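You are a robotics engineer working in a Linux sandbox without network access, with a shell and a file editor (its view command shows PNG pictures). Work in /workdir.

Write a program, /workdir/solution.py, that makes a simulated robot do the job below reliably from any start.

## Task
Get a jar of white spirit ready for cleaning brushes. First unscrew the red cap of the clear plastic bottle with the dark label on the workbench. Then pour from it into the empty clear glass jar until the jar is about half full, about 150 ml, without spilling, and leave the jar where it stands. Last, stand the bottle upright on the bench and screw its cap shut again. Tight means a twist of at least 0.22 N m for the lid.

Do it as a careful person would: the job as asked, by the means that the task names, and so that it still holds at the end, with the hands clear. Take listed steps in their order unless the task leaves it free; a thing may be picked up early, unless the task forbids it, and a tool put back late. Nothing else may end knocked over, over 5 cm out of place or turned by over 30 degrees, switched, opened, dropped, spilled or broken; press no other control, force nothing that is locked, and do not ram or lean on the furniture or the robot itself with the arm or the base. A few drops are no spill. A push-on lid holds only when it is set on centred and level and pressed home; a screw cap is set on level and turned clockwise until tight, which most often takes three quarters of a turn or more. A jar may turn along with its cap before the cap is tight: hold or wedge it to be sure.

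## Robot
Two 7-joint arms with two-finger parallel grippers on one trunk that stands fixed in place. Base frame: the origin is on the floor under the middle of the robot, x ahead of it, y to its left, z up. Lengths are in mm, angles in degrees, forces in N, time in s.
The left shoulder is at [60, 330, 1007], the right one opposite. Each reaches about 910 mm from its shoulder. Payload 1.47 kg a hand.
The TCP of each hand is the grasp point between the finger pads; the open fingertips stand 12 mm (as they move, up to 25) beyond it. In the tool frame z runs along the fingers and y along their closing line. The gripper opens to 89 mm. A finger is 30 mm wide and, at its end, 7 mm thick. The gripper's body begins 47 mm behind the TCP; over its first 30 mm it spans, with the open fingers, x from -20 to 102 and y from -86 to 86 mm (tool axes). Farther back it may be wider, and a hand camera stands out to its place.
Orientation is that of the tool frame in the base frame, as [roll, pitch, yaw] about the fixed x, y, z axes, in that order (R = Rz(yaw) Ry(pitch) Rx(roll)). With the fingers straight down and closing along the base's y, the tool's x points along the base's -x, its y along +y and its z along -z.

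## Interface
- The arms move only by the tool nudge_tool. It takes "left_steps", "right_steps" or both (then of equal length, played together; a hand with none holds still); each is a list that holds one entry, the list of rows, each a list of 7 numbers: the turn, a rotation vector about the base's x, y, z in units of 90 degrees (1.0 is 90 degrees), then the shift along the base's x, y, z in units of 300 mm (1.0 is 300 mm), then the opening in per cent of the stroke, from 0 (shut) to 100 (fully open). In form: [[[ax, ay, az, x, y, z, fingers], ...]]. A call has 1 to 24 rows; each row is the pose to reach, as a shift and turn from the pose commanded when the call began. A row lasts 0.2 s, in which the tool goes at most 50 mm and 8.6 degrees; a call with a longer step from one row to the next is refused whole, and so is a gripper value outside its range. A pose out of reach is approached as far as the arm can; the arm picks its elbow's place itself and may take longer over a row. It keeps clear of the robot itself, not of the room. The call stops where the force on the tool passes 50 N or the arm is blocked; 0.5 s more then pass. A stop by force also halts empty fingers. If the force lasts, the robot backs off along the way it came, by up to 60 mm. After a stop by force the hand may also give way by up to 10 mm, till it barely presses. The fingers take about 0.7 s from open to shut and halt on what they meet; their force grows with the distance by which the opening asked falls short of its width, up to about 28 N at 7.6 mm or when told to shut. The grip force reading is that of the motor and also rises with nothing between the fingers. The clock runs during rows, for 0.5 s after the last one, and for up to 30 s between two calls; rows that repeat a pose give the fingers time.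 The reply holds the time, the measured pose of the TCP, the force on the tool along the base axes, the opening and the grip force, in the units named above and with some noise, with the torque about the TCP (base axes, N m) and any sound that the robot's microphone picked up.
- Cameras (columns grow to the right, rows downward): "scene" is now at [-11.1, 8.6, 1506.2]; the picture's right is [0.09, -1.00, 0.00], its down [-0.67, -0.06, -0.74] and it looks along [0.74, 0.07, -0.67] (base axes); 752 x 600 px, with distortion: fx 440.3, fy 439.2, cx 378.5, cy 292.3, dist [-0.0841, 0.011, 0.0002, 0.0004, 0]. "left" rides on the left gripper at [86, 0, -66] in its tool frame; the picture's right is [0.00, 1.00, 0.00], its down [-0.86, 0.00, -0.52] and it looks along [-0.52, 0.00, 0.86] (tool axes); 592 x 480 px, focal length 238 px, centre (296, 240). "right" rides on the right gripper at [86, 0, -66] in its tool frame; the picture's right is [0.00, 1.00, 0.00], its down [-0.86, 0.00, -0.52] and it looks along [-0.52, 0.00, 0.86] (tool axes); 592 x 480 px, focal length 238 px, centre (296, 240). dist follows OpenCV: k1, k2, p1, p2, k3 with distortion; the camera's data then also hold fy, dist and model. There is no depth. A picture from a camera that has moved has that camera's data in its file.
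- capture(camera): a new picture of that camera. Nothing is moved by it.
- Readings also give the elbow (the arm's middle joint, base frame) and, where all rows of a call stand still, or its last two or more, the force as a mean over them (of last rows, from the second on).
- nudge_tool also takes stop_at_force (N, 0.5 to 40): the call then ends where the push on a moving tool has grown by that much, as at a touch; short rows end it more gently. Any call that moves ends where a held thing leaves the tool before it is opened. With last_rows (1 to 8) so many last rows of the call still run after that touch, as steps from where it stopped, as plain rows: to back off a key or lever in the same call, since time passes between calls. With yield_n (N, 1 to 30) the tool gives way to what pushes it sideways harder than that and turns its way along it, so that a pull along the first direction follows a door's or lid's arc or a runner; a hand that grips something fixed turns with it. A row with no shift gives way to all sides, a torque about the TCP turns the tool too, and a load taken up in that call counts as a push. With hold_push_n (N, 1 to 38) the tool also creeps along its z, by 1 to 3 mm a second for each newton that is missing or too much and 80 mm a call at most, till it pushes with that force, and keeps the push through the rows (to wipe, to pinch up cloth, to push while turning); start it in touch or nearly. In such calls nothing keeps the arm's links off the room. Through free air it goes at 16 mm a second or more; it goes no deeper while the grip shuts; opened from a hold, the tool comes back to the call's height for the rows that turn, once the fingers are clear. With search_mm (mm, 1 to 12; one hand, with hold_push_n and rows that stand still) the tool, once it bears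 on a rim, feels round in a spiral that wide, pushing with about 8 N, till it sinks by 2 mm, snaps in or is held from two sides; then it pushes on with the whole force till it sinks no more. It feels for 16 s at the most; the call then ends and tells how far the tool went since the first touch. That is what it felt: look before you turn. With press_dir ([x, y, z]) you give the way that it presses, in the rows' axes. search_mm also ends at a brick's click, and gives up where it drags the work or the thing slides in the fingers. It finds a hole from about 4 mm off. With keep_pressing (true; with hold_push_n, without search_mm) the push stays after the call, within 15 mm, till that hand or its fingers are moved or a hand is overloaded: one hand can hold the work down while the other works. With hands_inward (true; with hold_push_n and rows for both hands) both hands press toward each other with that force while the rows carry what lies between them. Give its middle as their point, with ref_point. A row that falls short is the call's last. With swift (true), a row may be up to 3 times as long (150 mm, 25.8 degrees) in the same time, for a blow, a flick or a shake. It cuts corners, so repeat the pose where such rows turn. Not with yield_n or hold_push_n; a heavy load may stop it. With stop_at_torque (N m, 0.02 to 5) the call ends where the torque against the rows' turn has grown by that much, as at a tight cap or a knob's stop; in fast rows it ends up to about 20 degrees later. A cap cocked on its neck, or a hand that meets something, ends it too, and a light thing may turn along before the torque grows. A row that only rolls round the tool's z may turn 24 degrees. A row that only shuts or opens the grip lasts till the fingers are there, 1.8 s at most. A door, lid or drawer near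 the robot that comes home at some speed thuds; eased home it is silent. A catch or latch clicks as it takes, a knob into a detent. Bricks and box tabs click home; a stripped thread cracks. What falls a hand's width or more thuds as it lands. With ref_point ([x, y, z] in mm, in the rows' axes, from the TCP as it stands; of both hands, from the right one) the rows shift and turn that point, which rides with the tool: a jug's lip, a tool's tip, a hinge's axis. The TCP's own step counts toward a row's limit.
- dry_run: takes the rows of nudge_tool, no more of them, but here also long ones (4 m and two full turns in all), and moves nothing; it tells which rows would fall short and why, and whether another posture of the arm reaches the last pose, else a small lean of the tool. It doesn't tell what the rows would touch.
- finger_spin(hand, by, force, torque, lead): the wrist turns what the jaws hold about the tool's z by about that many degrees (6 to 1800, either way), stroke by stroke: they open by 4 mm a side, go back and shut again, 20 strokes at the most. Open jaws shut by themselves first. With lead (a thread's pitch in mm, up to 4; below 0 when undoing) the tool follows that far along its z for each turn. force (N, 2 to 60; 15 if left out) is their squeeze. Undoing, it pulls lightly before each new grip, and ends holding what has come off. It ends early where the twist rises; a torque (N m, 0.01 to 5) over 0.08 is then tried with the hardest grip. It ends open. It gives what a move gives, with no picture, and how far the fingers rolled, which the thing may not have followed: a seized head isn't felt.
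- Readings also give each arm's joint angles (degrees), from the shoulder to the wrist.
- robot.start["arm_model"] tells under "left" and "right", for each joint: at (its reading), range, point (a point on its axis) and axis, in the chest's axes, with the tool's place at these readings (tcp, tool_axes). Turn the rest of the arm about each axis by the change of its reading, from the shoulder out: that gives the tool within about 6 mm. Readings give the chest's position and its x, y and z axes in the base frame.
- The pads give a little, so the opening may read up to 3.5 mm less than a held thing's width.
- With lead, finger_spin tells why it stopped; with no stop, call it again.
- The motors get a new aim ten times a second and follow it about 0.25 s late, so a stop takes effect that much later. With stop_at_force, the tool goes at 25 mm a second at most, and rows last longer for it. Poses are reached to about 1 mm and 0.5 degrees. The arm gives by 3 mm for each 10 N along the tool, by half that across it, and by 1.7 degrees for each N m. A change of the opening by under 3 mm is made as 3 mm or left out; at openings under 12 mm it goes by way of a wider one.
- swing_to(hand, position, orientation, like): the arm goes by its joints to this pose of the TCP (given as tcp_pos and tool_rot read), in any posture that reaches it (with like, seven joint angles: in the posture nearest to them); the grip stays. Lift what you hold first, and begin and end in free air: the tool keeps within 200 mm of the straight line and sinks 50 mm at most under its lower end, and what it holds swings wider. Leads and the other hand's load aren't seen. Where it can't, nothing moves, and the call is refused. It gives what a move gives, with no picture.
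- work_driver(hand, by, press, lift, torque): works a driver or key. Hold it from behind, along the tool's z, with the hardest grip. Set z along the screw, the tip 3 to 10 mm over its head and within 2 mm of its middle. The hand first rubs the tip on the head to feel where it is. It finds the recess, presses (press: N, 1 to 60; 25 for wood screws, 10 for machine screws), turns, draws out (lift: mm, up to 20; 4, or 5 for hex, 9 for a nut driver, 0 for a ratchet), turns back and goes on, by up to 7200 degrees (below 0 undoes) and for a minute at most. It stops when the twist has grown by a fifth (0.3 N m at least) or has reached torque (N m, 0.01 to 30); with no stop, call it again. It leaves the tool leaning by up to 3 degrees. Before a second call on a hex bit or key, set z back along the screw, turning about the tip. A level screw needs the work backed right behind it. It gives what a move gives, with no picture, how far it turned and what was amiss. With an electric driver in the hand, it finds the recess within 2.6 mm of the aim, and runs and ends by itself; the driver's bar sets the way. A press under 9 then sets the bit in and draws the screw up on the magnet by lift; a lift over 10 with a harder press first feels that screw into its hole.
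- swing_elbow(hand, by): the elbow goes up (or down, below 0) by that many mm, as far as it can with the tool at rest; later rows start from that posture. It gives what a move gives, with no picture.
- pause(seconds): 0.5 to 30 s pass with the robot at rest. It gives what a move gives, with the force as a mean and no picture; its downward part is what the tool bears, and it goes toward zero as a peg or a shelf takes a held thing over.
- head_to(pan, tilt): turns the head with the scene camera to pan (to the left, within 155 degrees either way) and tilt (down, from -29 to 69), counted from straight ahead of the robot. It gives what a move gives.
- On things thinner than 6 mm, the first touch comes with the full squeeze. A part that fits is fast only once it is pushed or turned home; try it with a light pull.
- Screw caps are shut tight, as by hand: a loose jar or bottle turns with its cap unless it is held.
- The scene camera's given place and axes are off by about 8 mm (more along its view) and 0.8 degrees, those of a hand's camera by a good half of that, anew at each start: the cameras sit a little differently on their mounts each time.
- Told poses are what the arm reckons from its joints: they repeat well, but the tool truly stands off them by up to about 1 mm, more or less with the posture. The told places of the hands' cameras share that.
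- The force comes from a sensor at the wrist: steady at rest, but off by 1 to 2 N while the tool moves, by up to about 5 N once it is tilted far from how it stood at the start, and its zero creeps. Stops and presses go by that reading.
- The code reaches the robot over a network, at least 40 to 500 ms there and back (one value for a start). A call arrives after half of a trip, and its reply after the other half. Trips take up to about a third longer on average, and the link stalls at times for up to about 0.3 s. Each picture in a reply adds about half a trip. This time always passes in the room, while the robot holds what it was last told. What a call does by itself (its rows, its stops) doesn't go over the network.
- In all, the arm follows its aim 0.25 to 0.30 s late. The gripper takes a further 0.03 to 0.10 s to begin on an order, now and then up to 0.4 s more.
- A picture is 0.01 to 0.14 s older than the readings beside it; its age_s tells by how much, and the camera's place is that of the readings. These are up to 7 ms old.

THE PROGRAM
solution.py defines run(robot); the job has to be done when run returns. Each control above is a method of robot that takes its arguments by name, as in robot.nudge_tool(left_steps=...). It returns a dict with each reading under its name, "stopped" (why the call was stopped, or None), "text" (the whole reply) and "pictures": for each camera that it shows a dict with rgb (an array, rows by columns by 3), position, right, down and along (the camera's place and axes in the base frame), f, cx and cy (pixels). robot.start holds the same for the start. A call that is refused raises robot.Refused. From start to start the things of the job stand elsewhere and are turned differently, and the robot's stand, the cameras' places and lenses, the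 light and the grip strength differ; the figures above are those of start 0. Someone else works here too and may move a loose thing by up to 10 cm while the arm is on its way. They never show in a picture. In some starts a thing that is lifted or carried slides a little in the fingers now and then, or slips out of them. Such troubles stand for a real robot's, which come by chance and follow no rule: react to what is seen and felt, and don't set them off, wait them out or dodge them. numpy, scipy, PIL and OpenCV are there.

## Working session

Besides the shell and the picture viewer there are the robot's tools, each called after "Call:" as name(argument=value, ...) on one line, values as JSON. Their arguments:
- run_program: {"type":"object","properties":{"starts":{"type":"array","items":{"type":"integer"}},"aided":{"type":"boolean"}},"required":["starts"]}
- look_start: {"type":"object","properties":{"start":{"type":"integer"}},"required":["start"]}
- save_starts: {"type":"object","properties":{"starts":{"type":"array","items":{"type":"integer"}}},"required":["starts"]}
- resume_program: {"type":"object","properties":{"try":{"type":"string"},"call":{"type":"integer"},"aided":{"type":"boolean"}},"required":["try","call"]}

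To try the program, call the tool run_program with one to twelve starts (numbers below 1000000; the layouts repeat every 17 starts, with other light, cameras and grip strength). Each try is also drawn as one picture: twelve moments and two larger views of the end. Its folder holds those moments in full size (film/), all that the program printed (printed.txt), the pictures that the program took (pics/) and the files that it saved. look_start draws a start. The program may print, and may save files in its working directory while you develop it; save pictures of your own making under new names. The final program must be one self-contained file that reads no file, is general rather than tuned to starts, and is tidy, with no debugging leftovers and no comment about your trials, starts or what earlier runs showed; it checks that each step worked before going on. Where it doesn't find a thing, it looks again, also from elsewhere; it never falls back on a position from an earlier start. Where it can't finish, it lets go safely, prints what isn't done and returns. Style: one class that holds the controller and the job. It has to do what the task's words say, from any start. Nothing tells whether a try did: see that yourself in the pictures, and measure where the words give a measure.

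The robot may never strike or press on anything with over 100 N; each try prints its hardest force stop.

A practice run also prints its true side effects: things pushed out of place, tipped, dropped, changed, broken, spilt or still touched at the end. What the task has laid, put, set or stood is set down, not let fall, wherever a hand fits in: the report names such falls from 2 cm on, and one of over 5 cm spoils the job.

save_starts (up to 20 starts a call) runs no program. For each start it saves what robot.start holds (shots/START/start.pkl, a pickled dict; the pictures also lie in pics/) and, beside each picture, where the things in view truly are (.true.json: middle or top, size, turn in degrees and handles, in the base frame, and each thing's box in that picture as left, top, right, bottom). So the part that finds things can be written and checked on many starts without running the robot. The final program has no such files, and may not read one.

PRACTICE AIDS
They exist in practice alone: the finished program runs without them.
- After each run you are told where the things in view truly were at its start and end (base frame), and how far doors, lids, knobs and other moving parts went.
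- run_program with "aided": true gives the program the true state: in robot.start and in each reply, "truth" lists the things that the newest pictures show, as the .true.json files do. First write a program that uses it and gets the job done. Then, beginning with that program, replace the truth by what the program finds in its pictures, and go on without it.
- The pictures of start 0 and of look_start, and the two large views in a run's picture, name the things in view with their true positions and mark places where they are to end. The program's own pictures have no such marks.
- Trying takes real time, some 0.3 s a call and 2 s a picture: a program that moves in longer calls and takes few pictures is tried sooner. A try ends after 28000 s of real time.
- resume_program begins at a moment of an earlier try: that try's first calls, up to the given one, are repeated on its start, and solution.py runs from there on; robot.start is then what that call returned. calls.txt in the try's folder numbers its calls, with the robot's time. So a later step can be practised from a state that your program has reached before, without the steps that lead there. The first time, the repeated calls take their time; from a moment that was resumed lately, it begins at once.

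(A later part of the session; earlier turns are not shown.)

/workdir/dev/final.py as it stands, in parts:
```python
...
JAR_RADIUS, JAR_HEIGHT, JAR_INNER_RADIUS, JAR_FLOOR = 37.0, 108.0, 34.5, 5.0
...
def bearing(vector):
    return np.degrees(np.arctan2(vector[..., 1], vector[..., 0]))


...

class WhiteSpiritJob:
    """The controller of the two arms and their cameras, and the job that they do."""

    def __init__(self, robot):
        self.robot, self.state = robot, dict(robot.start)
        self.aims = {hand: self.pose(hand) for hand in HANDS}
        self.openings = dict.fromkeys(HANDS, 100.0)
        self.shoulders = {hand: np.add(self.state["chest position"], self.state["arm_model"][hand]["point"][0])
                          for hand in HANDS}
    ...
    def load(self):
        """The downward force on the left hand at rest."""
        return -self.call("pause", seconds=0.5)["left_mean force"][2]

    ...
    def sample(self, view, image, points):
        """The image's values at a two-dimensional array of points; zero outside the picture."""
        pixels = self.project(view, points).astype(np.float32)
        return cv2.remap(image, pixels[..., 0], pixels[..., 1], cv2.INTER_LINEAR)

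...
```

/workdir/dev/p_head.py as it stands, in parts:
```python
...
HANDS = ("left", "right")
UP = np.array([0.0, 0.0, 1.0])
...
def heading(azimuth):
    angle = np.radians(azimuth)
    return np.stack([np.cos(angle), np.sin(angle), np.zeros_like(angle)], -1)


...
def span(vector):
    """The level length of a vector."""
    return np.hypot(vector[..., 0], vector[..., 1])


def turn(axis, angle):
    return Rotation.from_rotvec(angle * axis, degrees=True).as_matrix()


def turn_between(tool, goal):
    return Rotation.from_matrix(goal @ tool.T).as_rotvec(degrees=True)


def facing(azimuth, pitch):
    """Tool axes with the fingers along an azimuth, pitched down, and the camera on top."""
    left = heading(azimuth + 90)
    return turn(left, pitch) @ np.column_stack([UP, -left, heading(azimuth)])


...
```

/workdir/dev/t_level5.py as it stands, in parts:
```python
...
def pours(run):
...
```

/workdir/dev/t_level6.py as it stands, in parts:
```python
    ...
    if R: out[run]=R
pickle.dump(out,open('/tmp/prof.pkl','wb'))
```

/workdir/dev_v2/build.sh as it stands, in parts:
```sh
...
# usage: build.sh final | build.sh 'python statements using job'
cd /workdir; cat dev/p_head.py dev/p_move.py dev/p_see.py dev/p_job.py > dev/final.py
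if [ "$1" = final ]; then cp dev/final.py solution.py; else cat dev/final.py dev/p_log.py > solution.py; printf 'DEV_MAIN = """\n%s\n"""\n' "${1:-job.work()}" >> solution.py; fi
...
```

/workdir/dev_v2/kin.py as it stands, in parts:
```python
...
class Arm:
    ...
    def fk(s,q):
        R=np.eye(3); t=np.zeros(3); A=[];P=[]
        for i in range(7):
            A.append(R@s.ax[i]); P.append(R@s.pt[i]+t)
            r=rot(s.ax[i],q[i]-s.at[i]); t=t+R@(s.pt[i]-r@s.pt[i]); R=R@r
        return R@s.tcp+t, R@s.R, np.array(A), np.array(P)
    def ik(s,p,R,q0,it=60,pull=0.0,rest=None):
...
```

```bash
cd /workdir && for d in runs/011_* runs/012_*; do echo "== $d"; grep -B1 "find_mouth" $d/printed.txt | grep -v '^--' | sed -E 's/.*TRUE bottle=(\[[^]]*\]\/[0-9]+).*/\1/; s/ +find_mouth \((True|False), array\(\[(.*)\]\)\)/ \1 \2;/' | tr -d '\n' | tr -s ' '; echo; done
```

```text
== runs/011_start16
[656, -220, 901]/0 True 113. , -2.6, -0.9;[669, 122, 1046]/0 True 112.2, -2.5, -2. ;[667, 115, 950]/39 True 109.9, -2.1, -3.5;[667, 110, 904]/82 True 108.3, -1.6, -5.7;[531, -144, 1045]/7 True 97.4, -1.7, -13.3;[680, -234, 901]/0 True 96.1, -1.6, 13.9;[682, -233, 902]/1 True 113.4, -3.3, 2.3;
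== runs/011_start18
[619, -119, 902]/0 True 110.8, -2. , -3. ;[716, 383, 1048]/0 True 111.1, -2.6, -2.7;[716, 373, 953]/40 True 110. , -2.5, -2.6;[717, 369, 906]/83 True 109.3, -1.5, -2.5;[503, -24, 1056]/0 True 111.2, -1.8, -3.1;[620, -118, 901]/0 True 110.7, -3. , -3.6;[622, -116, 902]/1 True 113.5, -3.4, 0.8;
== runs/011_start19

== runs/011_start20
[611, -271, 901]/0 True 111.3, -0.1, -0.3;[713, 337, 1048]/0 True 111.4, -0.7, -0.6;[713, 326, 954]/40 True 112. , -0.6, -0.3;[713, 322, 904]/82 True 111.9, -1. , -1. ;[508, -162, 1053]/0 True 111.6, -0.5, -0.6;[610, -273, 901]/0 True 111.5, -0.3, -0.7;[610, -273, 902]/0 True 112.3, 0.2, 0.7;
== runs/011_start23
[619, -120, 901]/0 True 111.2, -2.8, -3. ;[687, 270, 1033]/0 True 97.1, -2.2, -4. ;[687, 262, 952]/39 True 94.9, -2.9, -6.7;[688, 257, 907]/84 True 94.2, -2.2, -6.5;[503, -26, 1054]/2 True 95.1, -3.5, -8.9;[625, -124, 901]/0 True 94.5, -3.7, -2.8;[626, -124, 902]/0 True 112.7, -3.7, 1.6;
== runs/011_start25
[593, -194, 902]/0 True 112.5, -1.1, 1. ;[762, 337, 1047]/0 True 112.6, -1.4, 1.3;[761, 328, 953]/40 True 112. , -0.9, 1.5;[762, 324, 907]/83 True 111.9, -0.6, 1.7;[486, -87, 1055]/0 True 112.9, -1. , 0.8;[593, -193, 901]/0 True 112.5, -2. , 0.5;[595, -192, 902]/1 True 113.1, -2.6, 1.5;
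== runs/011_start26
[645, -201, 902]/0 True 112.6, 1.5, 1.2;[636, 188, 1039]/2 True 104. , 2.6, -2.1;[637, 179, 950]/39 True 100.3, 2.2, -3.5;[636, 170, 907]/82 True 100.6, 1.3, -2.9;[520, -127, 1055]/4 True 99.2, 2.6, -3.6;[657, -206, 901]/0 True 98.6, 2.1, 8. ;[657, -208, 902]/1 True 113.3, 3.6, 2.5;
== runs/011_start27
[642, -180, 901]/0 True 110.7, -1.2, -1.2;[611, 380, 1048]/0 True 110.5, -0.4, -0.7;[611, 371, 955]/40 True 110.3, -0.7, -1. ;[612, 367, 911]/84 True 110. , -0.8, -0.4;[527, -78, 1048]/2 True 102.9, -1.1, -9.5;[649, -187, 901]/0 True 100.8, -0.3, -0.9;[650, -186, 902]/1 True 112.2, -2. , 1. ;
== runs/011_start29
[587, -164, 901]/0 True 110.5, 0.5, -0.6;[623, 403, 1049]/0 True 110.9, 0.6, -1.2;[623, 394, 955]/40 True 110. , 0.6, -2.9;[626, 390, 909]/82 True 108. , 0. , -5.4;[480, -64, 1049]/4 True 102.2, 0.5, -9.5;[590, -166, 901]/0 True 100.4, 0. , -8.2;[590, -167, 902]/0 True 113.2, 1.3, 1.5;
== runs/011_start30
[630, -151, 902]/0 True 112. , 0.7, 0.2;[745, 319, 1047]/0 True 110.8, -0.6, -2.7;[747, 307, 954]/40 True 111.5, 0.4, -2.1;[747, 304, 909]/84 True 111.5, 0.4, -2.1;[516, -56, 1055]/1 True 111.1, 2.5, -3.3;[636, -152, 901]/0 True 110.7, 0.1, 0.5;[635, -152, 902]/0 True 112.9, 1. , 1.4;
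== runs/011_start31
[569, -300, 902]/0 True 110.3, -0.9, -3.9;[723, 361, 1049]/0 True 110.2, -1.9, -3.7;[723, 350, 952]/40 True 109.7, -2.2, -5.1;[725, 345, 904]/83 True 109.3, -1.3, -3. ;[472, -184, 1055]/1 True 110.4, -0.7, -3.7;[567, -300, 901]/0 True 110.1, -1.6, -3.7;[567, -300, 902]/0 True 113.3, -0.5, -1.2;
== runs/011_start5
[621, -121, 902]/0 True 111.9, 1.5, 2. ;[511, 450, 1025]/1 True 90.4, 2.2, -1.3;[516, 443, 951]/39 True 86.9, 1.5, -2.5;[518, 436, 910]/84 False 86.9, 1.5, -2.5;[506, -29, 1042]/5 False 86.9, 1.5, -2.5;[631, -128, 901]/0 False 86.9, 1.5, -2.5;[631, -128, 901]/0 False 86.9, 1.5, -2.5;[631, -130, 902]/1 True 98.5, 3.4, 14. ;
== runs/012_start17
[652, -231, 901]/0 True 111.8, 1. , 1.6;[696, 136, 1021]/15 True 81.8, 0.5, -18.8;[709, 112, 950]/37 True 82.6, 1.5, -18.2;[709, 113, 899]/78 True 81.9, 0.6, -17.9;[553, -156, 1058]/15 True 81.7, 2.3, -17.6;[700, -265, 901]/0 False 81.7, 2.3, -17.6;[700, -265, 901]/0 False 81.7, 2.3, -17.6;
== runs/012_start21
[641, -187, 902]/0 True 112.9, -1.2, 0.9;[696, 153, 1045]/0 True 111.8, -2. , -1.8;[695, 142, 952]/40 True 111.3, -1.7, -0.7;[693, 139, 908]/84 True 110.9, -1.8, 0.3;[510, -114, 1056]/0 True 111.9, -0.7, -1.7;[644, -188, 901]/0 True 111.7, -2.1, -0.1;[645, -186, 902]/1 True 113.3, -2.2, 1.3;
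== runs/012_start22
[621, -119, 902]/0 True 111.5, 0. , 1.7;[513, 447, 1043]/2 True 105.4, 1. , -2.2;[518, 440, 950]/39 True 100. , -0.1, -7.3;[525, 433, 907]/83 True 100.2, -0.6, -6.8;[512, -34, 1055]/8 True 99.4, -0.6, -11.8;[639, -135, 901]/0 True 97.4, -0.5, 8.7;[639, -136, 902]/0 True 113. , 1. , 3.1;
== runs/012_start24
[621, -119, 902]/0 True 109.8, -1.3, -1. ;[750, 462, 1048]/1 True 108.8, -1.1, -2.7;[754, 454, 954]/40 True 107. , -0.8, -1.7;[754, 447, 909]/83 True 106.7, -1.9, 0.4;[500, -25, 1057]/1 True 108.9, -0.6, -3.2;[623, -121, 901]/0 True 108.2, -1.7, -1.5;[624, -121, 902]/0 True 112.8, -1.8, 1.2;
== runs/012_start28
[590, -279, 902]/0 True 111.8, -2. , -3.1;[745, 164, 1048]/0 True 112. , -2.5, -3.4;[744, 155, 951]/40 True 111.5, -2.7, -3. ;[742, 152, 902]/82 True 110.7, -2.5, -0.8;[487, -162, 1052]/2 True 108.1, -2. , -8.6;[596, -283, 901]/0 True 100.9, -3.5, -0.9;[597, -283, 902]/0 True 111.8, -1.5, 0.3;
== runs/012_start32
[582, -291, 902]/0 True 112.4, 1.3, 2.5;[612, 85, 1047]/0 True 112.5, 0.7, 2.5;[607, 76, 954]/40 True 113.6, 0.8, 4.2;[604, 72, 908]/83 True 113.3, -0.4, 4.1;[462, -200, 1054]/0 True 112. , 2.7, 2.4;[585, -290, 901]/0 True 112.3, 0.6, 2.9;[584, -293, 902]/1 True 113.2, 3.6, 1.4;
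== runs/012_start33
[655, -220, 902]/0 True 111.2, -2.5, -2.9;[671, 121, 1048]/0 True 111.1, -2.7, -3.1;[668, 111, 953]/40 True 110.2, -2.1, -1.9;[665, 107, 908]/83 True 110.5, -2.1, -0.2;[524, -142, 1055]/0 True 111.3, -2.3, -2.6;[655, -219, 901]/0 True 110.9, -2.5, -2.7;[657, -217, 902]/1 True 113.2, -3.3, 0.1;
== runs/012_start35
[622, -120, 901]/0 True 112.1, -0.1, 3.5;[710, 392, 1048]/0 True 112.1, -0.1, 3.1;[712, 382, 954]/40 True 112.7, -0.1, 5. ;[710, 377, 909]/83 True 113.4, -1.1, 6. ;[501, -26, 1053]/0 True 112.1, 0.3, 4. ;[621, -119, 901]/0 True 112.1, -1. , 3.3;[621, -120, 902]/0 True 112.8, 0.9, -0. ;
== runs/012_start36
[621, -119, 901]/0 True 110.7, -1.4, -1.3;[643, 426, 1049]/0 True 111.1, -1.7, -1.6;[645, 417, 953]/39 True 110.2, -1.6, -0.8;[644, 412, 910]/84 True 110.8, -1.6, 1.9;[500, -24, 1055]/0 True 110.9, -1.4, -1.3;[620, -120, 901]/0 True 110.6, -1.2, -1.3;[622, -119, 902]/1 True 112.8, -2. , 0.7;
== runs/012_start37
[612, -270, 902]/0 True 110.9, -0.4, 2.8;[709, 339, 1042]/2 True 103.5, 0.7, 2.3;[710, 330, 957]/40 True 104.8, 0.2, -2.1;[714, 325, 907]/82 True 103.9, -1.1, 0.2;[512, -162, 1055]/2 True 103.6, -0.4, 2.2;[607, -264, 901]/0 True 100.9, -0. , -8.6;[606, -265, 902]/0 True 112.6, 0.2, 3.1;
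== runs/012_start40
[622, -122, 902]/0 True 113.7, -1.6, 3.6;[679, 274, 1045]/0 True 113.9, -1.7, 3.7;[678, 265, 951]/40 True 113.4, -1.6, 4.4;[677, 261, 909]/84 True 113.7, -2.2, 4.7;[502, -27, 1054]/1 True 112.7, -1.4, 1.6;[625, -122, 901]/0 True 112.9, -2.2, 3.8;[626, -122, 902]/0 True 113.4, -2.1, 1.7;
== runs/012_start42
[593, -194, 902]/0 True 111.3, 0. , 1. ;[759, 333, 1047]/1 True 109.8, 0.1, -1.2;[761, 323, 954]/39 True 109.9, 0.3, 0.4;[760, 318, 911]/84 True 110. , -1.1, 1.5;[482, -86, 1044]/5 True 99.1, -0.2, -12.7;[607, -207, 901]/0 True 98.7, 0. , 4.5;[608, -207, 902]/0 True 112.6, 0.4, 3.2;
```

```bash
cd /workdir && grep -l "held thing left" runs/*/printed.txt; for f in $(grep -l "held thing left" runs/*/printed.txt); do echo "=== $f"; grep -B7 -A3 "held thing left" $f | cut -c1-250; done; echo; cut -c1-200 runs/012_start28/printed.txt | head -40
```

```text
runs/009_start16/printed.txt
runs/010_start5/printed.txt
=== runs/009_start16/printed.txt
    seen_amount (153.9, 'tilt', 93.6)
#82 [11s] t=116.6 nudge_tool left p=[665.6, 97.8, 900.1] F=[0.0, 0.2, -1.6] w=72.8/34.0 q=[73, 94, -92, 118, -22, -72, 23]
#83 [8s] t=117.7 pause left p=[665.8, 97.7, 900.0] F=[0.06, 0.07, -1.65] w=72.8/34.0 q=[73, 94, -92, 118, -22, -72, 23]
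#84 [2s] t=117.7 capture right TRUE bottle=[667, 108, 899]/79 sh jar=[621, -13, 834]/0 lid=[470, -103, 948]/58
    seen_amount (142.8, 'tilt', 79.6)
    fill (142.8, np.float64(93.6280141678778))
#85 [30s] t=121.9 nudge_tool left p=[674.1, 120.2, 1058.1] F=[-0.1, 0.2, -1.8] w=72.8/34.0 q=[53, 61, -73, 109, -24, -88, 66]
#86 [15s] t=125.7 nudge_tool right p=[596.6, -460.8, 1110.5] F=[0.3, 0.2, -0.4] w=72.8/0.0 q=[-131, 17, 119, 114, 2, 43, -32] STOP: stopped in row 13 (right hand): the held thing left the tool {'heard': 'thud'}
Not done: standing the bottle, as the right hand's move ended early: stopped in row 13 (right hand): the held thing left the tool; the commanded pose is now the measured one.
#87 [4s] t=127.8 nudge_tool right p=[595.6, -460.6, 1110.5] F=[0.38, 0.23, -0.41] w=72.8/53.2 q=[-131, 18, 119, 115, 2, 43, -32] {'heard': 'thud, thud'}
#88 [5s] t=130.3 nudge_tool right p=[518.8, -279.0, 1190.1] F=[0.7, -0.1, -0.5] w=72.8/88.7 q=[-142, 34, 154, 125, -11, 47, -5]
#89 [3s] t=131.1 nudge_tool left p=[673.8, 119.8, 1058.1] F=[-0.1, 0.32, -1.62] w=72.8/88.7 q=[53, 61, -73, 109, -24, -88, 66]
=== runs/010_start5/printed.txt
    find_mouth (True, array([108.2,   2.2,   0.1]))
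#57 [12s] t=134.5 nudge_tool left p=[517.0, 424.8, 928.3] F=[1.7, 1.1, -1.8] w=72.8/34.3 q=[32, 34, -61, 159, -29, -83, -25]
#58 [3s] t=134.5 capture left TRUE bottle=[516, 436, 920]/54 sh jar=[547, 304, 834]/0 lid=[622, -121, 1069]/0
    find_mouth (True, array([107.8,   0.7,  -3.6]))
#59 [4s] t=134.5 capture scene TRUE bottle=[516, 436, 920]/54 sh jar=[547, 304, 834]/0 lid=[622, -121, 1069]/0
    track_jar (array([539. , 303. , 781.3]), array([539. , 303. , 781.3]))
    watch_jar ('scene', array([539. , 303. , 781.3]))
#60 [5s] t=137.7 nudge_tool right p=[622.3, -120.9, 1081.3] F=[0.3, 0.2, 0.3] w=72.8/0.0 q=[-10, 38, 56, 58, -31, 97, -112] STOP: stopped in row 4 (right hand): the held thing left the tool {'heard': 'thud'}
Not done: pouring, as the right hand's move ended early: stopped in row 4 (right hand): the held thing left the tool; the commanded pose is now the measured one.
#61 [10s] t=141.1 nudge_tool left p=[509.1, 445.9, 1061.8] F=[1.2, 1.3, -1.7] w=72.8/0.0 q=[16, 15, -58, 153, -48, -87, 22]
#62 [15s] t=145.4 nudge_tool left p=[506.9, -30.3, 1067.9] F=[0.3, 0.7, -1.8] w=72.8/0.0 q=[60, 16, -23, 143, -1, -68, 6]
#63 [6s] t=145.4 capture left TRUE bottle=[508, -31, 1051]/3 sh jar=[547, 304, 834]/0 lid=[796, -136, 791]/0

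real start 14:56:17
#1 [5s] t=3.9 nudge_tool left p=[460.3, 398.9, 1230.4] F=[0.1, -0.1, 0.0] w=88.9/88.9 q=[73, -18, -64, 78, -17, 110, -175]
#2 [2s] t=5.2 nudge_tool right p=[316.2, -279.2, 1229.3] F=[0.1, 0.3, 0.3] w=88.9/88.9 q=[66, -40, -26, 100, -18, 115, -142]
#3 [10s] t=11.9 swing_to left p=[679.9, 399.9, 1190.2] F=[0.2, -0.6, 0.5] w=88.9/88.9 q=[53, 48, -97, 120, -33, -65, 74]
#4 [8s] t=17.1 swing_to right p=[520.3, -280.1, 1190.1] F=[0.1, -0.4, 0.1] w=88.9/88.9 q=[-106, 52, 135, 122, -47, 61, 19]
#5 [3s] t=17.1 capture right TRUE bottle=[614, -298, 901]/0 sh jar=[709, 26, 834]/0 lid=[614, -298, 1015]/0
#6 [2s] t=17.1 capture scene TRUE bottle=[614, -298, 901]/0 sh jar=[709, 26, 834]/0 lid=[614, -298, 1015]/0
    aim_scene_camera True
    survey (array([ 617. , -298.3,  780.2]), array([711. ,  28. , 780.2]), ['left', 'right', 'scene'])
#7 [4s] t=21.4 nudge_tool right p=[542.4, -302.7, 1131.1] F=[0.0, 0.0, 0.0] w=88.9/88.9 q=[-109, 43, 131, 124, -50, 58, 35]
#8 [1s] t=21.4 capture right TRUE bottle=[614, -298, 901]/0 sh jar=[709, 26, 834]/0 lid=[614, -298, 1015]/0
    track_jar (array([713. ,  29. , 780.2]), array([711. ,  28. , 780.2]))
    check_bottle (array([ 616.2, -299. ,  782.3]), 1.0)
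#9 [2s] t=23.3 nudge_tool right p=[584.0, -300.6, 1072.4] F=[0.0, 0.1, -0.2] w=88.9/88.9 q=[-103, 36, 118, 125, -52, 46, 36]
#10 [2s] t=23.3 capture right TRUE bottle=[614, -298, 901]/0 sh jar=[709, 26, 834]/0 lid=[614, -298, 1015]/0
    track_jar (array([713. ,  29. , 782.3]), array([711. ,  28. , 780.2]))
    check_bottle (array([ 616.3, -299.2,  782.1]), 0.2)
#11 [2s] t=25.4 nudge_tool right p=[616.1, -299.3, 1027.7] F=[0.0, -0.3, 0.1] w=88.9/88.9 q=[-94, 30, 104, 124, -53, 36, 37]
#12 [4s] t=27.7 nudge_tool right p=[615.7, -299.0, 1027.7] F=[0.03, 0.08, 0.02] w=88.9/34.6 q=[-94, 30, 104, 124, -53, 36, 37]
#13 [3s] t=27.7 capture scene TRUE bottle=[614, -298, 902]/0 sh jar=[709, 26, 834]/0 lid=[614, -298, 1016]/0
    track_jar (array([709. ,  27. , 782.1]), array([711. ,  28. , 780.2]))
    choose_station [ 590.  -280.   782.1]
    way_round_jar [ 590.  -280.   782.1]
#14 [3s] t=29.6 nudge_tool right p=[616.0, -300.0, 1045.3] F=[-0.1, 0.0, -3.5] w=88.9/34.6 q=[-94, 30, 106, 122, -52, 39, 35]
#15 [3s] t=31.1 nudge_tool right p=[589.5, -280.0, 1044.8] F=[0.1, 0.1, -3.5] w=88.9/34.6 q=[-100, 33, 114, 127, -54, 40, 37]
#16 [5s] t=33.8 nudge_tool right p=[590.0, -279.7, 1027.8] F=[0.1, 0.0, -2.5] w=88.9/34.6 q=[-99, 32, 112, 129, -55, 37, 39] STOP: stopped in row 9 (right hand): the force on the tool changed by as mu
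#17 [3s] t=35.5 nudge_tool right p=[590.0, -280.7, 1027.7] F=[-0.08, -0.05, -0.44] w=88.9/88.9 q=[-99, 32, 112, 129, -55, 37, 39]
#18 [2s] t=37.0 nudge_tool right p=[561.2, -283.1, 1117.9] F=[0.1, -0.1, 0.1] w=88.9/88.9 q=[-105, 40, 127, 123, -50, 54, 34]
#19 [3s] t=39.4 nudge_tool right p=[589.9, -280.1, 1097.3] F=[-0.1, 0.1, 0.2] w=88.9/88.9 q=[-50, 29, 78, 80, -28, 93, 18]
#20 [2s] t=39.4 capture right TRUE bottle=[588, -279, 901]/0 sh jar=[709, 26, 834]/0 lid=[588, -279, 1015]/0
    track_jar (None, array([711. ,  28. , 780.2]))
    check_bottle (array([ 593.1, -279.5,  783.4]), 3.1)
#21 [4s] t=42.9 nudge_tool right p=[517.7, -77.8, 1080.2] F=[0.4, -0.1, -0.5] w=88.9/88.9 q=[-97, 29, 129, 134, -52, 26, 38]
#22 [2s] t=42.9 capture right TRUE bottle=[588, -279, 901]/0 sh jar=[709, 26, 834]/0 lid=[588, -279, 1015]/0
    track_jar (array([710. ,  26. , 783.4]), array([710. ,  26. , 783.4]))
#23 [3s] t=46.2 nudge_tool right p=[592.9, -280.4, 1098.0] F=[0.1, -0.2, 0.2] w=88.9/88.9 q=[-48, 26, 72, 79, -25, 92, 16]
#24 [3s] t=46.2 capture scene TRUE bottle=[588, -279, 901]/0 sh jar=[709, 26, 834]/0 lid=[588, -279, 1015]/0
    aim_scene_camera True
#25 [1s] t=46.2 capture right TRUE bottle=[588, -279, 901]/0 sh jar=[709, 26, 834]/0 lid=[588, -279, 1015]/0
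    track_jar (None, array([710. ,  26. , 783.4]))
```

```bash
cd /workdir && cat dev/t_reg.py; cat dev/mock.py; cat dev/ed.py; cat dev/kin.py | head -80
```

```text
"""replay the red-thing detections of logged runs against the logged truth"""
import sys,re; sys.path.insert(0,'dev')
from t_level import *
from multiprocessing import Pool
def captures(run):
    L=open(run+'/printed.txt').read().splitlines(); pics=[f for f in sorted(glob.glob(run+'/pics/*.png')) if '/000_' not in f]
    idx=[i for i,l in enumerate(L) if re.search(r' capture (left|right|scene)',l)]
    assert 0<=len(pics)-len(idx)<=1
    for i,f in zip(idx,pics):
        T={k:(np.array(eval(v),float),t) for k,v,t in re.findall(r'(bottle|jar|lid)=(\[[^]]*\])/(\w+)',L[i])}
        nxt=[]
        for l in L[i+1:]:
            if l.startswith('#'): break
            nxt.append(l)
        yield f,f[:-4].split('_')[-1],T,' '.join(nxt)
def one(run):
    s=setup(run); out=[]
    for f,cam,T,nxt in captures(run):
        d=load(f); v=s.view_of(cam,d)
        if ('check_bottle' in nxt or 'bottle is not where' in nxt or 'cap_height' in nxt) and 'lid' in T:
            B=T['lid'][0]-[0,0,235.3]; k=s.spot_red(v,CAPPED_OUTLINE,B+[3,3,0],(3,100,100))[0]; out.append(('capped'+cam,f,None if k is None else k-B))
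        elif 'find_mouth' in nxt and 'bottle' in T:
            p,R=toolpose(d); s.pose=lambda h:(p,R); s.look=lambda c:v
            if not hasattr(s,'mouth'): s.mouth=MOUTH_IN_HAND
            ok=s.find_mouth(); up=T['bottle'][1]=='0'
            if up or not ok: out.append(('ring',f,p+R@s.mouth-T['bottle'][0]-[0,0,121.7] if ok else None))
        elif 'cap_offset' in nxt and 'lid' in T:
            p,R=toolpose(d); s.pose=lambda h:(p,R); k=s.cap_offset(v)
            if np.linalg.norm(T['lid'][0]-p)<40: out.append(('held',f,None if k is None else (p+R@k-T['lid'][0]-[0,0,9.7])@R))
    return out
if __name__=='__main__':
    R=sum(Pool(2).map(one,[r for a in sys.argv[1:] for r in sorted(glob.glob(f'runs/{a}_start*'))]),[])
    for kind in sorted({r[0] for r in R}):
        E=np.array([r[2] for r in R if r[0]==kind and r[2] is not None]); print(kind,len(E),E.mean(0),E.std(0),np.abs(E).max(0),'missed',[r[1][5:-4].replace('/pics','') for r in R if r[0]==kind and r[2] is None])
        print('   worst',[(r[1][5:-4].replace('/pics',''),r[2].round(0).tolist()) for r in sorted([r for r in R if r[0]==kind and r[2] is not None],key=lambda r:-np.linalg.norm(r[2]))[:4]])
import sys,pickle; sys.path.insert(0,'dev')
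exec(open('dev/final.py').read())
from jarview import truth
warnings.simplefilter('ignore'); np.set_printoptions(precision=0,suppress=True,linewidth=200)
class Mock:
    class Refused(Exception): pass
    def __init__(m,i):
        m.start=pickle.load(open(f'shots/{i}/start.pkl','rb')); T=truth(i); m.B=T['white spirit bottle']*[1,1,0]+780*UP; m.J=T['brush jar']*[1,1,0]+780*UP; m.BR=np.eye(3)
        m.p={h:(np.array(m.start[h+'_tcp_pos']),Rotation.from_euler('xyz',m.start[h+'_tool_rot'],degrees=True).as_matrix()) for h in HANDS}
        m.w={h:88.8 for h in HANDS}; m.held={}; m.t=0; m.vol=400; m.jar=0; m.cap='on'; m.low=1e9; m.near=1e9; m.calls=0; m.pics=0; m.tilts=[]
    def reply(m,stopped=None,dt=0,**k):
        m.t+=dt+.3; m.calls+=1; r=dict(time=m.t,stopped=stopped,text='',pictures={},**k)
        for h in HANDS:
            f=[0,0,-(0.4+m.vol*.00765) if h in m.held and m.B[2]>780.5 else 0]
            r.update({h+'_tcp_pos':m.p[h][0].tolist(),h+'_tool_rot':Rotation.from_matrix(m.p[h][1]).as_euler('xyz',degrees=True).tolist(),h+'_grip_width':m.w[h],h+'_finger_force':28*(m.w[h] in (34,75)),h+'_contact_force':f,h+'_mean force':f,h+'_joint angles':[0,0,0,0,0,0,20]})
        return r
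    def flow(m,dt):
        tilt=np.degrees(np.arccos(np.clip(m.BR[2,2],-1,1)))
        for _ in range(int(round(dt/.1))):
            q=1.3*max(tilt-WhiteSpiritJob.spilling_tilt(m.vol),0)**1.8*.1 if tilt>50 else 0; m.vol-=q; m.jar+=q
    def nudge_tool(m,stop_at_force=None,**k):
        h='left' if 'left_steps' in k else 'right'; rows=np.array(k[h+'_steps'][0]); assert 1<=len(rows)<=24; p0,R0=m.p[h]
        for r in rows:
            p,R=p0+r[3:6]*300,Rotation.from_rotvec(r[:3]*90,degrees=True).as_matrix()@R0
            assert np.linalg.norm(p-m.p[h][0])<=50 and np.linalg.norm(turn_between(m.p[h][1],R))<=(8.6 if R[:,2]@m.p[h][1][:,2]<.99999 else 24)
            m.p[h]=p,R
            if r[6]==0 and m.w[h] not in (34,75,0):
                up=(p-m.B)[2]; m.w[h]=0 if span(p-m.B)>8 else 34 if up>200 else 75
                if m.w[h] and not m.held: m.held[h]=((m.B-p)@R,R.T@m.BR)
            if r[6]>0:
                m.w[h]=r[6]*.888; m.held.pop(h,None)
                if h=='right' and m.cap=='held': m.cap='loose'
            if h in m.held:
                m.B,m.BR=p+R@m.held[h][0],R@m.held[h][1]; low=m.B[2]-38*np.sqrt(max(0,1-m.BR[2,2]**2))
                if m.BR[2,2]<.99: m.low=min(m.low,low-780)
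                elif low<890: m.near=min(m.near,span(m.B-m.J)-75)
                if stop_at_force and m.B[2]<780:
                    m.p[h]=p+UP*(780-m.B[2]),R; m.B[2]=780; return m.reply('stopped in row: force',1)
            if h=='right' and m.cap=='held' and stop_at_force and p[2]<780+245+8: return m.reply('stopped in row: force',1)
            m.flow(.2); m.t+=.2
        m.flow(.8); return m.reply(dt=.5)
    def dry_run(m,**k): return m.reply()
    def pause(m,seconds): m.flow(seconds+.8); return m.reply(dt=seconds+.5)
    def head_to(m,**k): return m.reply(dt=1)
    def swing_to(m,hand,position,orientation,like): m.p[hand]=np.array(position,float),Rotation.from_euler('xyz',orientation,degrees=True).as_matrix(); return m.reply(dt=5)
    def finger_spin(m,hand,by,**k):
        if by<0: m.cap='held'; m.p[hand]=m.p[hand][0]+9*UP,m.p[hand][1]; return m.reply('it has come off its thread and is still held',40)
        m.cap='tight'; m.w[hand]=50; return m.reply('the twist at the wrist rose to the torque asked for',40,**{'fingers rolled':400})
class Job(WhiteSpiritJob):
    def look(s,c): s.robot.pics+=1; s.robot.flow(.5); s.robot.t+=.5; return s.view_of(c,s.robot.start['pictures'][c])
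    def survey(s,views): s.bottle,s.jar,s.bench=s.robot.B.copy(),s.robot.J.copy(),780.; s.map_bench([s.view_of(c,p) for c,p in s.robot.start['pictures'].items()])
    def aim_scene_camera(s,*a): return True
    def shows_wall(s,*a): return True
    def track_jar(s,v,k): s.jar=s.robot.J.copy(); return s.jar
    def spot_red(s,v,o,g,sl,axes=None): return (g if o is CAP_OUTLINE else s.robot.B.copy()),None
    def fit_outline(s,*a): return s.robot.B.copy(),0
    def spot_neck(s,v,r): return s.robot.B.copy()
    def seen_amount(s,v,f,e): s.robot.tilts.append(round(s.tilt,1)); return s.robot.jar if s.robot.jar>30 else None
    def way_round_jar(s,*a): s.corner=super().way_round_jar(*a); return s.corner
if __name__=='__main__':
  for i in range(17):
    m=Mock(i); B0=m.B.copy(); j=Job(m); j.corner=None; j.work()
    print(i,B0[:2],'J',m.J[:2],'W',m.B,'via',j.corner,'az',round(j.azimuth),'jar',round(m.jar),m.cap,'low',round(m.low),'near',round(m.near),'t',round(m.t),m.calls,m.pics)
  print(np.array(m.tilts).tolist())
def sub(path, old, new, n=1):
    s=open(path).read(); assert s.count(old)==n,(path,old,s.count(old)); open(path,'w').write(s.replace(old,new))
def between(path, a, b, new):
    s=open(path).read(); i=s.index(a); j=s.index(b,i); open(path,'w').write(s[:i]+new+s[j:])
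H,M,S,J,L=('dev/p_%s.py'%n for n in 'head move see job log'.split())
import numpy as np, pickle
from scipy.spatial.transform import Rotation as Rot
def rot(axis, a):
    x,y,z=axis; c,s=np.cos(a),np.sin(a); t=1-c
    return np.array([[t*x*x+c,t*x*y-s*z,t*x*z+s*y],[t*x*y+s*z,t*y*y+c,t*y*z-s*x],[t*x*z-s*y,t*y*z+s*x,t*z*z+c]])
class Arm:
    def __init__(s,start,hand):
        m=start['arm_model'][hand]; o=np.array(start['chest position'])
        s.at=np.radians(m['at']); s.ax=np.array(m['axis']); s.ax/=np.linalg.norm(s.ax,axis=1)[:,None]
        s.pt=np.array(m['point'])+o; s.tcp=np.array(m['tcp'])+o; s.R=np.array(m['tool_axes']).T; s.rng=np.radians(m['range'])
    def fk(s,q):
        R=np.eye(3); t=np.zeros(3); A=[];P=[]
        for i in range(7):
            A.append(R@s.ax[i]); P.append(R@s.pt[i]+t)
            r=rot(s.ax[i],q[i]-s.at[i]); t=t+R@(s.pt[i]-r@s.pt[i]); R=R@r
        return R@s.tcp+t, R@s.R, np.array(A), np.array(P)
    def ik(s,p,R,q0,it=60,pull=0.0,rest=None):
        q=np.array(q0,float)
        for k in range(it):
            t,Rq,A,P=s.fk(q)
            e=np.r_[(p-t)/300,Rot.from_matrix(R@Rq.T).as_rotvec()]
            if np.linalg.norm(e)<1e-3 and not pull: break
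            J=np.vstack([np.cross(A,t-P).T/300,A.T])
            Ji=J.T@np.linalg.inv(J@J.T+1e-3*np.eye(6))
            dq=Ji@e
            if pull: dq+=pull*(np.eye(7)-Ji@J)@(rest-q)
            dq*=min(1,0.4/max(1e-9,np.abs(dq).max()))
            q=np.clip(q+dq,s.rng[:,0],s.rng[:,1])
        return q,np.linalg.norm(e)
def side(az,roll=0):
    z=np.array([np.cos(np.radians(az)),np.sin(np.radians(az)),0]); x=np.array([0,0,1.]); 
    return rot(z,np.radians(roll))@np.c_[x,np.cross(z,x),z]
if __name__=='__main__':
    np.set_printoptions(precision=0,suppress=True,linewidth=200)
    st=pickle.load(open('shots/0/start.pkl','rb'))
    a=Arm(st,'right')
    print(a.fk(np.radians([-48.2, -59.6, 51.0, 160.1, 159.8, 35.9, -120.4]))[0])
    for h in ('right','left'):
        t,R,A,P=Arm(st,h).fk(np.zeros(7)); print(t,R.round(2),A.round(2),P,sep='\n')
    rng=np.random.default_rng(0)
    for p,az in [((841,-271,900),0),((600,-330,900),0),((640,150,900),25),((800,189,920),15)]:
        print(p,az); S=[]
        for k in range(150):
            q,e=a.ik(np.array(p),side(az),rng.uniform(a.rng[:,0],a.rng[:,1]))
            if e<2e-3: S.append(np.r_[np.degrees(q),a.fk(q)[3][3],a.fk(q)[3][4]])
        S=np.array(S); S=S[(S[:,9]>1000)&(S[:,5]>0)]
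        print(S[np.argsort(S[:,8])][::max(1,len(S)//14)])
```

```bash
cd /workdir && for d in runs/012_*; do echo -n "$d $(grep watch_jar $d/printed.txt | cut -c15-22): "; grep "seen_amount" $d/printed.txt | sed -E "s/ +seen_amount \((None|[0-9.]+), 'tilt', ([0-9.]+)\)/\1/; s/None/-/" | tr '\n' ' '; echo; done; echo; grep -h "check_bottle" runs/01[12]*/printed.txt | sed -E 's/.*, ([0-9.]+)\)$/\1/' | sort -n | tail -5
```

```text
runs/012_start17 ('scene': - - - - - - - - - 17.9 37.8 56.7 71.7 83.1 103.2 116.0 126.8 134.9 141.3 146.7 153.6 
runs/012_start21 ('scene': - - 27.1 39.8 51.9 70.5 87.7 103.5 119.0 130.2 139.6 145.7 151.7 
runs/012_start22 ('right': 23.7 20.8 18.5 15.8 16.7 16.7 87.2 111.0 131.6 140.6 146.7 156.0 
runs/012_start24 ('right': - - 37.8 61.5 75.9 86.0 99.2 112.5 120.6 123.6 131.7 137.5 147.7 149.2 
runs/012_start28 ('scene': - - - - 20.5 38.9 58.7 80.3 94.5 109.9 117.7 120.7 131.0 142.0 145.9 
runs/012_start32 ('scene': - - - 32.1 54.7 68.9 83.3 99.7 104.5 125.3 126.7 141.3 145.4 148.6 
runs/012_start33 ('scene': - - - 22.5 34.2 54.3 68.4 83.9 100.4 116.4 128.4 137.5 145.2 150.0 
runs/012_start35 ('right': - - - - - 58.7 83.0 96.1 108.0 118.0 119.7 129.0 150.8 149.2 
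runs/012_start36 ('right': - 12.6 - 26.7 38.3 63.3 70.9 87.7 100.7 124.1 128.7 146.5 149.4 
runs/012_start37 ('scene': - - - - 21.5 43.3 62.5 79.5 100.5 108.0 119.0 125.6 130.0 144.5 144.7 
runs/012_start40 ('scene': - - 26.3 50.9 64.9 75.3 90.0 104.8 121.9 122.9 133.1 140.7 149.5 154.4 
runs/012_start42 ('scene': - - - 39.0 50.2 62.5 73.7 86.6 104.0 111.8 129.8 132.7 144.3 148.0 

6.0
6.7
7.2
19.7
39.4
```

```bash
cd /workdir && cp -r dev dev_v3 && python3 - <<'E'
import sys,pickle; sys.path.insert(0,'dev')
from kin import *
np.set_printoptions(precision=0,suppress=True,linewidth=200)
exec(open('dev/p_head.py').read().split('class White')[0])
st=pickle.load(open('shots/0/start.pkl','rb'))
for h in HANDS: print(h, np.degrees(Arm(st,h).rng).T)
def follow(a,q,poses):
    for p1,R1 in poses:
        p0,R0=a.fk(q)[:2]; tw=turn_between(R0,R1); worst=0
        for s in np.linspace(0,1,25)[1:]:
            q,e=a.ik(p0+s*(p1-p0),turn(tw,s)@R0,q); worst=max(worst,e)
        print('  ',p1,np.degrees(q),round(worst,3),a.fk(q)[3][3])
    return q
a=Arm(st,'right'); q=np.radians([-12,-30,10,124,25,49,-31])
follow(a,q,[(np.array([620,-180,1080.]),facing(15,90)),(np.array([620,-180,806.]),facing(15,90)),(np.array([620,-180,1080.]),facing(15,90)),(np.array([540,-15,1180.]),facing(90,0))])
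for p,pitch in (((720,-180,806.),90),((760,-180,806.),90),((800,-180,806.),75),((860,-180,806.),60),((900,-180,806.),45),((940,-180,806.),45)):
    p=np.array(p); print(round(span(p-[60,-330,0])),pitch); follow(a,q,[(p+200*UP,facing(12,pitch)),(p,facing(12,pitch))])
a=Arm(st,'left'); q=np.radians([55,35,-90,122,-32,-59,59])
for s in (90,-90):
  T=turn(heading(-90),s)@facing(-90,0); print(T)
  follow(a,q,[(np.array([540,150,1180.]),T),(np.array([540,15,1180.]),T),(np.array([540,100,1180.]),T),(np.array([560,0,1090.]),facing(-33,90)),(np.array([560,0,806.]),facing(-33,90)),(np.array([560,0,1090.]),facing(-33,90)),(np.array([680,400,1190.]),facing(0,0))])
E
```

```text
left [[-175. -116. -175.   -3. -175.  -95. -175.]
 [ 175.  118.  175.  181.  175.  178.  175.]]
right [[-175. -116. -175.   -3. -175.  -95. -175.]
 [ 175.  118.  175.  181.  175.  178.  175.]]
   [ 620. -180. 1080.] [ -5.  24.  28.  69. -11.  89.   6.] 0.001 [ 224. -318. 1255.]
   [ 620. -180.  806.] [ -5.  34.  24. 100. -17.  49.  11.] 0.001 [ 266. -328. 1222.]
   [ 620. -180. 1080.] [ -5.  24.  28.  69. -11.  89.   6.] 0.001 [ 224. -319. 1255.]
   [ 540.  -15. 1180.] [ -19.    5.   30.  111.   92.   79. -117.] 0.0 [ 137. -329. 1295.]
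677 90
   [ 720. -180. 1006.] [  8.  57.  20.  24. -17.  99.   4.] 0.001 [ 328. -272. 1123.]
   [ 720. -180.  806.] [  0.  54.  21.  66. -19.  63.  10.] 0.001 [ 325. -310. 1141.]
716 90
   [ 760. -180. 1006.] [ 12.  62.   1.  17.  -1. 100.   0.] 0.131 [ 337. -270. 1098.]
   [ 760. -180.  806.] [12. 85.  1.  5. -1. 89.  0.] 0.001 [ 350. -267.  979.]
755 75
   [ 800. -180. 1006.] [11. 64.  4. 17. -4. 84. -0.] 0.021 [ 341. -272. 1089.]
   [ 800. -180.  806.] [ 15. 118.   5.  -3.  -5. 123.  -4.] 2.042 [ 286. -267.  823.]
814 60
   [ 860. -180. 1006.] [  7.  62.  14.  27. -14.  61.   2.] 0.001 [ 340. -283. 1097.]
   [ 860. -180.  806.] [  4.  66.  13.  54. -16.  32.   6.] 0.001 [ 347. -299. 1079.]
853 45
   [ 900. -180. 1006.] [  5.  57.  11.  45. -10.  33.   2.] 0.0 [ 332. -296. 1123.]
   [ 900. -180.  806.] [  6.  72.   8.  50. -12.  13.   3.] 0.0 [ 353. -293. 1046.]
893 45
   [ 940. -180. 1006.] [ 9. 68.  3. 26. -0. 41. -3.] 0.112 [ 348. -283. 1069.]
   [ 940. -180.  806.] [ 9. 82.  3. 31. -0. 22. -4.] 0.085 [ 354. -283.  994.]
[[-1. -0.  0.]
 [-0.  0. -1.]
 [ 0. -1.  0.]]
   [ 540.  150. 1180.] [ -9.  34.   4.  80. -94. -95. -24.] 0.011 [ 267.  361. 1219.]
   [ 540.   15. 1180.] [  2.  35.   8.  80. -91. -81. -25.] 0.0 [ 269.  316. 1218.]
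   [ 540.  100. 1180.] [ -5.  34.   5.  81. -93. -90. -25.] 0.0 [ 266.  344. 1222.]
   [ 560.    0. 1090.] [  53.   63. -100.   41.  -99.  -95.  154.] 0.434 [ 258.  156. 1146.]
   [560.   0. 806.] [ 41.  86. -92.  22. -90. -94. 167.] 0.096 [ 314.  176. 1028.]
   [ 560.    0. 1090.] [ 47.  64. -99.  30. -93. -95. 161.] 0.433 [ 275.  177. 1145.]
   [ 680.  400. 1190.] [  52.   55. -101.  119.  -32.  -68.   81.] 0.0 [ 246.  178. 1183.]
[[ 1. -0.  0.]
 [ 0.  0. -1.]
 [ 0.  1.  0.]]
   [ 540.  150. 1180.] [ -9.  34.   4.  80. -94. -95. 156.] 0.001 [ 267.  361. 1219.]
   [ 540.   15. 1180.] [  2.  35.   8.  80. -91. -81. 155.] 0.0 [ 269.  316. 1218.]
   [ 540.  100. 1180.] [ -5.  34.   5.  81. -93. -90. 155.] 0.0 [ 266.  344. 1222.]
   [ 560.    0. 1090.] [ 52.  63. -99.  41. -99. -95. 154.] 0.432 [ 259.  157. 1146.]
   [560.   0. 806.] [ 41.  86. -92.  22. -90. -94. 166.] 0.097 [ 314.  176. 1028.]
   [ 560.    0. 1090.] [ 47.  64. -99.  30. -93. -95. 161.] 0.433 [ 274.  177. 1145.]
   [ 680.  400. 1190.] [  52.   55. -101.  119.  -32.  -68.   81.] 0.001 [ 246.  178. 1183.]
```

```bash
cd /workdir && cat dev/t_level5.py dev/t_level8.py; sed -n 1,40p dev/t_level.py; python3 dev/t_level5.py 012_start22 012_start35 012_start36 012_start24 2>&1 | tail -3
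```

```text
import sys,re; sys.path.insert(0,'dev')
from t_reg import *
def pours(run):
    s=setup(run); txt=open(run+'/printed.txt').read(); m=re.findall(r"watch_jar \('(\w+)', array\((\[[^]]*\])",txt)
    if not m: return
    foot=np.array(eval(m[-1][1])); s.bench=foot[2]; s.jar=foot
    for f,cam,T,nxt in captures(run):
        if 'seen_amount' in nxt:
            v=s.view_of(cam,load(f))
            if cam=='scene' and 'scene' not in s.mounts:
                s.jar=foot; s.aim_scene_camera(v,40); v=s.view_of(cam,load(f))
            yield s,v,foot,f,re.search(r'seen_amount \(([\w.]+)',nxt).group(1)
if __name__=='__main__':
    rows=[]
    for r in sys.argv[1:]:
        ims=[]
        for s,v,foot,f,a in pours('runs/'+r):
            u=unwrap(s,v)[:,50:130].copy(); u=np.clip((u.astype(float)-u.mean())*2+128,0,255).astype(np.uint8); cv2.putText(u,a[:5],(2,12),0,.4,(0,0,255)); ims.append(u)
        rows.append(np.hstack((ims+[0*u]*20)[2:20]))
    Image.fromarray(np.vstack(rows)).save('/tmp/a.png')
import sys,re; sys.path.insert(0,'dev')
from t_level5 import *
for run in [r for a in sys.argv[1:] for r in sorted(glob.glob(f'runs/{a}_start*'))]:
    am=[0,0]; o=[]
    for s,v,foot,f,a in pours(run):
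        e=am[-1]+.9*max(am[-1]-am[-3 if len(am)>2 else 0],0)/2; k=s.seen_amount(v,foot,e); am.append(e if k is None else k); o.append(f'({e:.0f})' if k is None else f'{k:.0f}')
    if o: print(run[5:],*o)
import sys,re; sys.path.insert(0,'dev')
from t_cal import *
from PIL import Image
def setup(run):
    s=P(); s.mounts={}
    for h in HANDS:
        d=load(f'{run}/pics/000_{h}.png'); s.pose=lambda h:toolpose(d); s.calibrate(h,d)
    return s
def unwrap(s,v,levels=np.arange(0,100,.5)):
    "rows: level (top=high); columns: angle round the jar's inner wall, 0 = nearest to the camera"
    a=bearing(v['position']-s.jar)+np.arange(-180,180,2.)
    pts=s.jar+levels[::-1,None,None]*UP+JAR_INNER_RADIUS*heading(a)[None]
    return s.sample(v,v['rgb'],pts)
if __name__=='__main__':
    run=sys.argv[1]; s=setup(run); J=np.array(list(map(float,sys.argv[2].split(','))))
    s.bench=J[2]; ims=[]
    for n in sys.argv[3:]:
        v=s.view_of('right',load(f'{run}/pics/{n}_right.png')); s.jar=J; j,q=s.spot_jar(v,J,20); s.jar=j
        print(n,j,round(float(q),2),s.seen_amount(v))
        u=unwrap(s,v); u[::20,:6]=(255,0,0); ims.append(u)
    while len(ims)%3: ims.append(0*u)
    Image.fromarray(np.vstack([np.hstack(ims[i:i+3]) for i in range(0,len(ims),3)])).resize((540*2,len(ims)//3*400),Image.LANCZOS).save('/tmp/a.png')
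```

View /tmp/a.png

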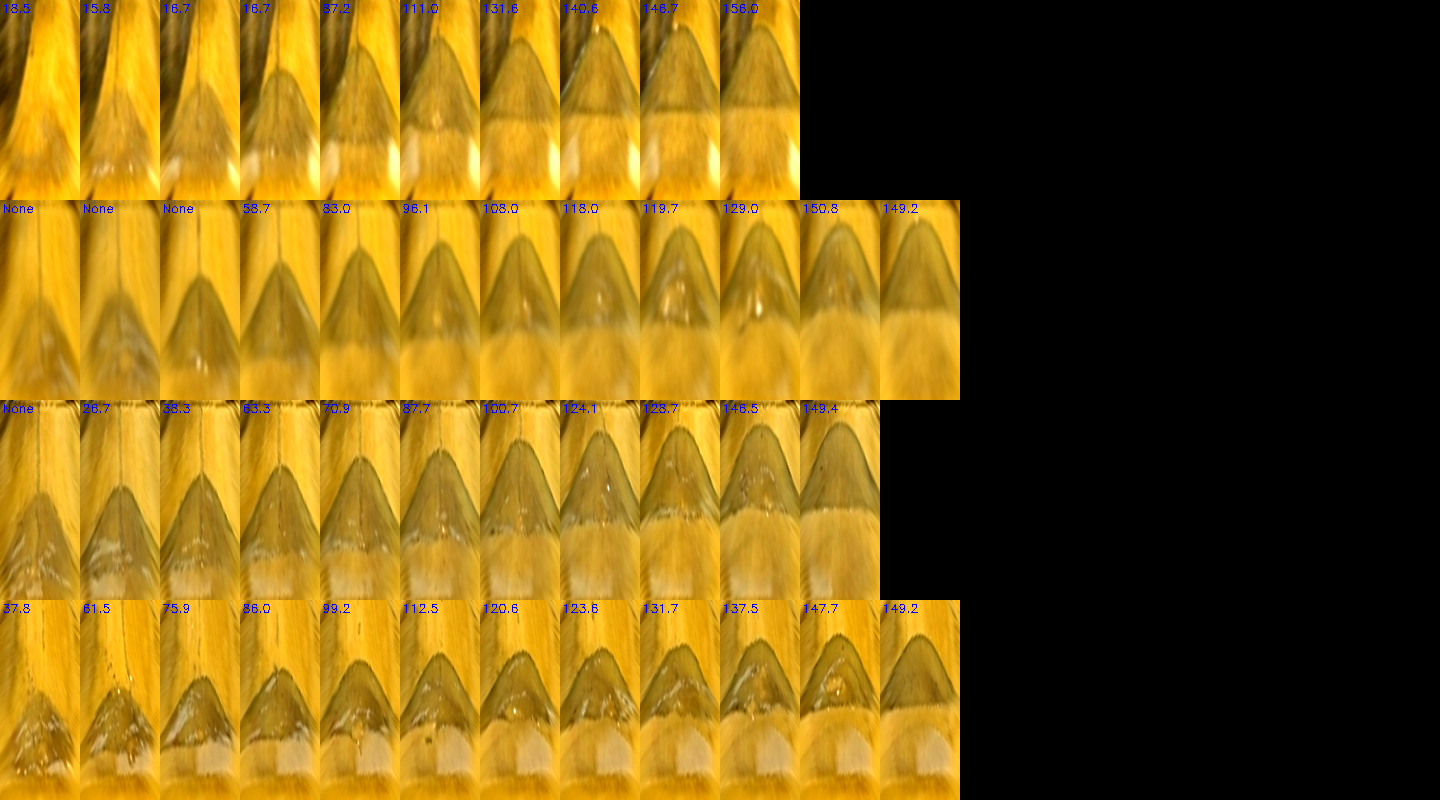

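```bash
cd /workdir && cat > dev/t_level9.py <<'E'
import sys,re,pickle,os; sys.path.insert(0,'dev')
from t_level5 import *
levels = np.arange(JAR_FLOOR + 3, 82, 0.5); amounts = (levels - JAR_FLOOR) * np.pi * JAR_INNER_RADIUS ** 2 / 1000
def prof(run):
    o=[]
    for s,view,foot,f,a in pours(run):
        light = np.log(cv2.GaussianBlur(view["rgb"][..., 0].astype(np.float32), (0, 0), 0.6) + 10)
        arc = JAR_INNER_RADIUS * heading(bearing(view["position"] - foot) + np.arange(-40, 41, 5))
        below, above = (s.sample(view, light, foot + arc + (levels[:, None, None] + gap) * UP) for gap in (-2, 2))
        o.append(np.clip(below - above, -0.1, 0.12).mean(1))
    return run,np.array(o)
if __name__=='__main__':
    D=dict(Pool(2).map(prof,[r for a in sys.argv[1:] for r in sorted(glob.glob(f'runs/{a}_start*'))])); D={k:v for k,v in D.items() if len(v)}
    pickle.dump(D,open('/tmp/prof.pkl','wb'))
    ims=[]
    for k,v in D.items():
        im=np.zeros((len(levels),22)); v=v[-22:]; im[:,-len(v):]=v.T[::-1]
        im=cv2.resize(np.clip(im/.12*255,0,255).astype(np.uint8),(22*6,len(levels)*2),interpolation=cv2.INTER_NEAREST); im[:,-1]=255; im[-1]=255
        cv2.putText(im,k[5:].replace('_start',' '),(2,12),0,.4,255); ims.append(im)
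    while len(ims)%11: ims.append(0*im)
    Image.fromarray(np.vstack([np.hstack(ims[i:i+11]) for i in range(0,len(ims),11)])).save('/tmp/a.png')
E
python3 dev/t_level9.py 010 011 012
```

```text
(no output)
```

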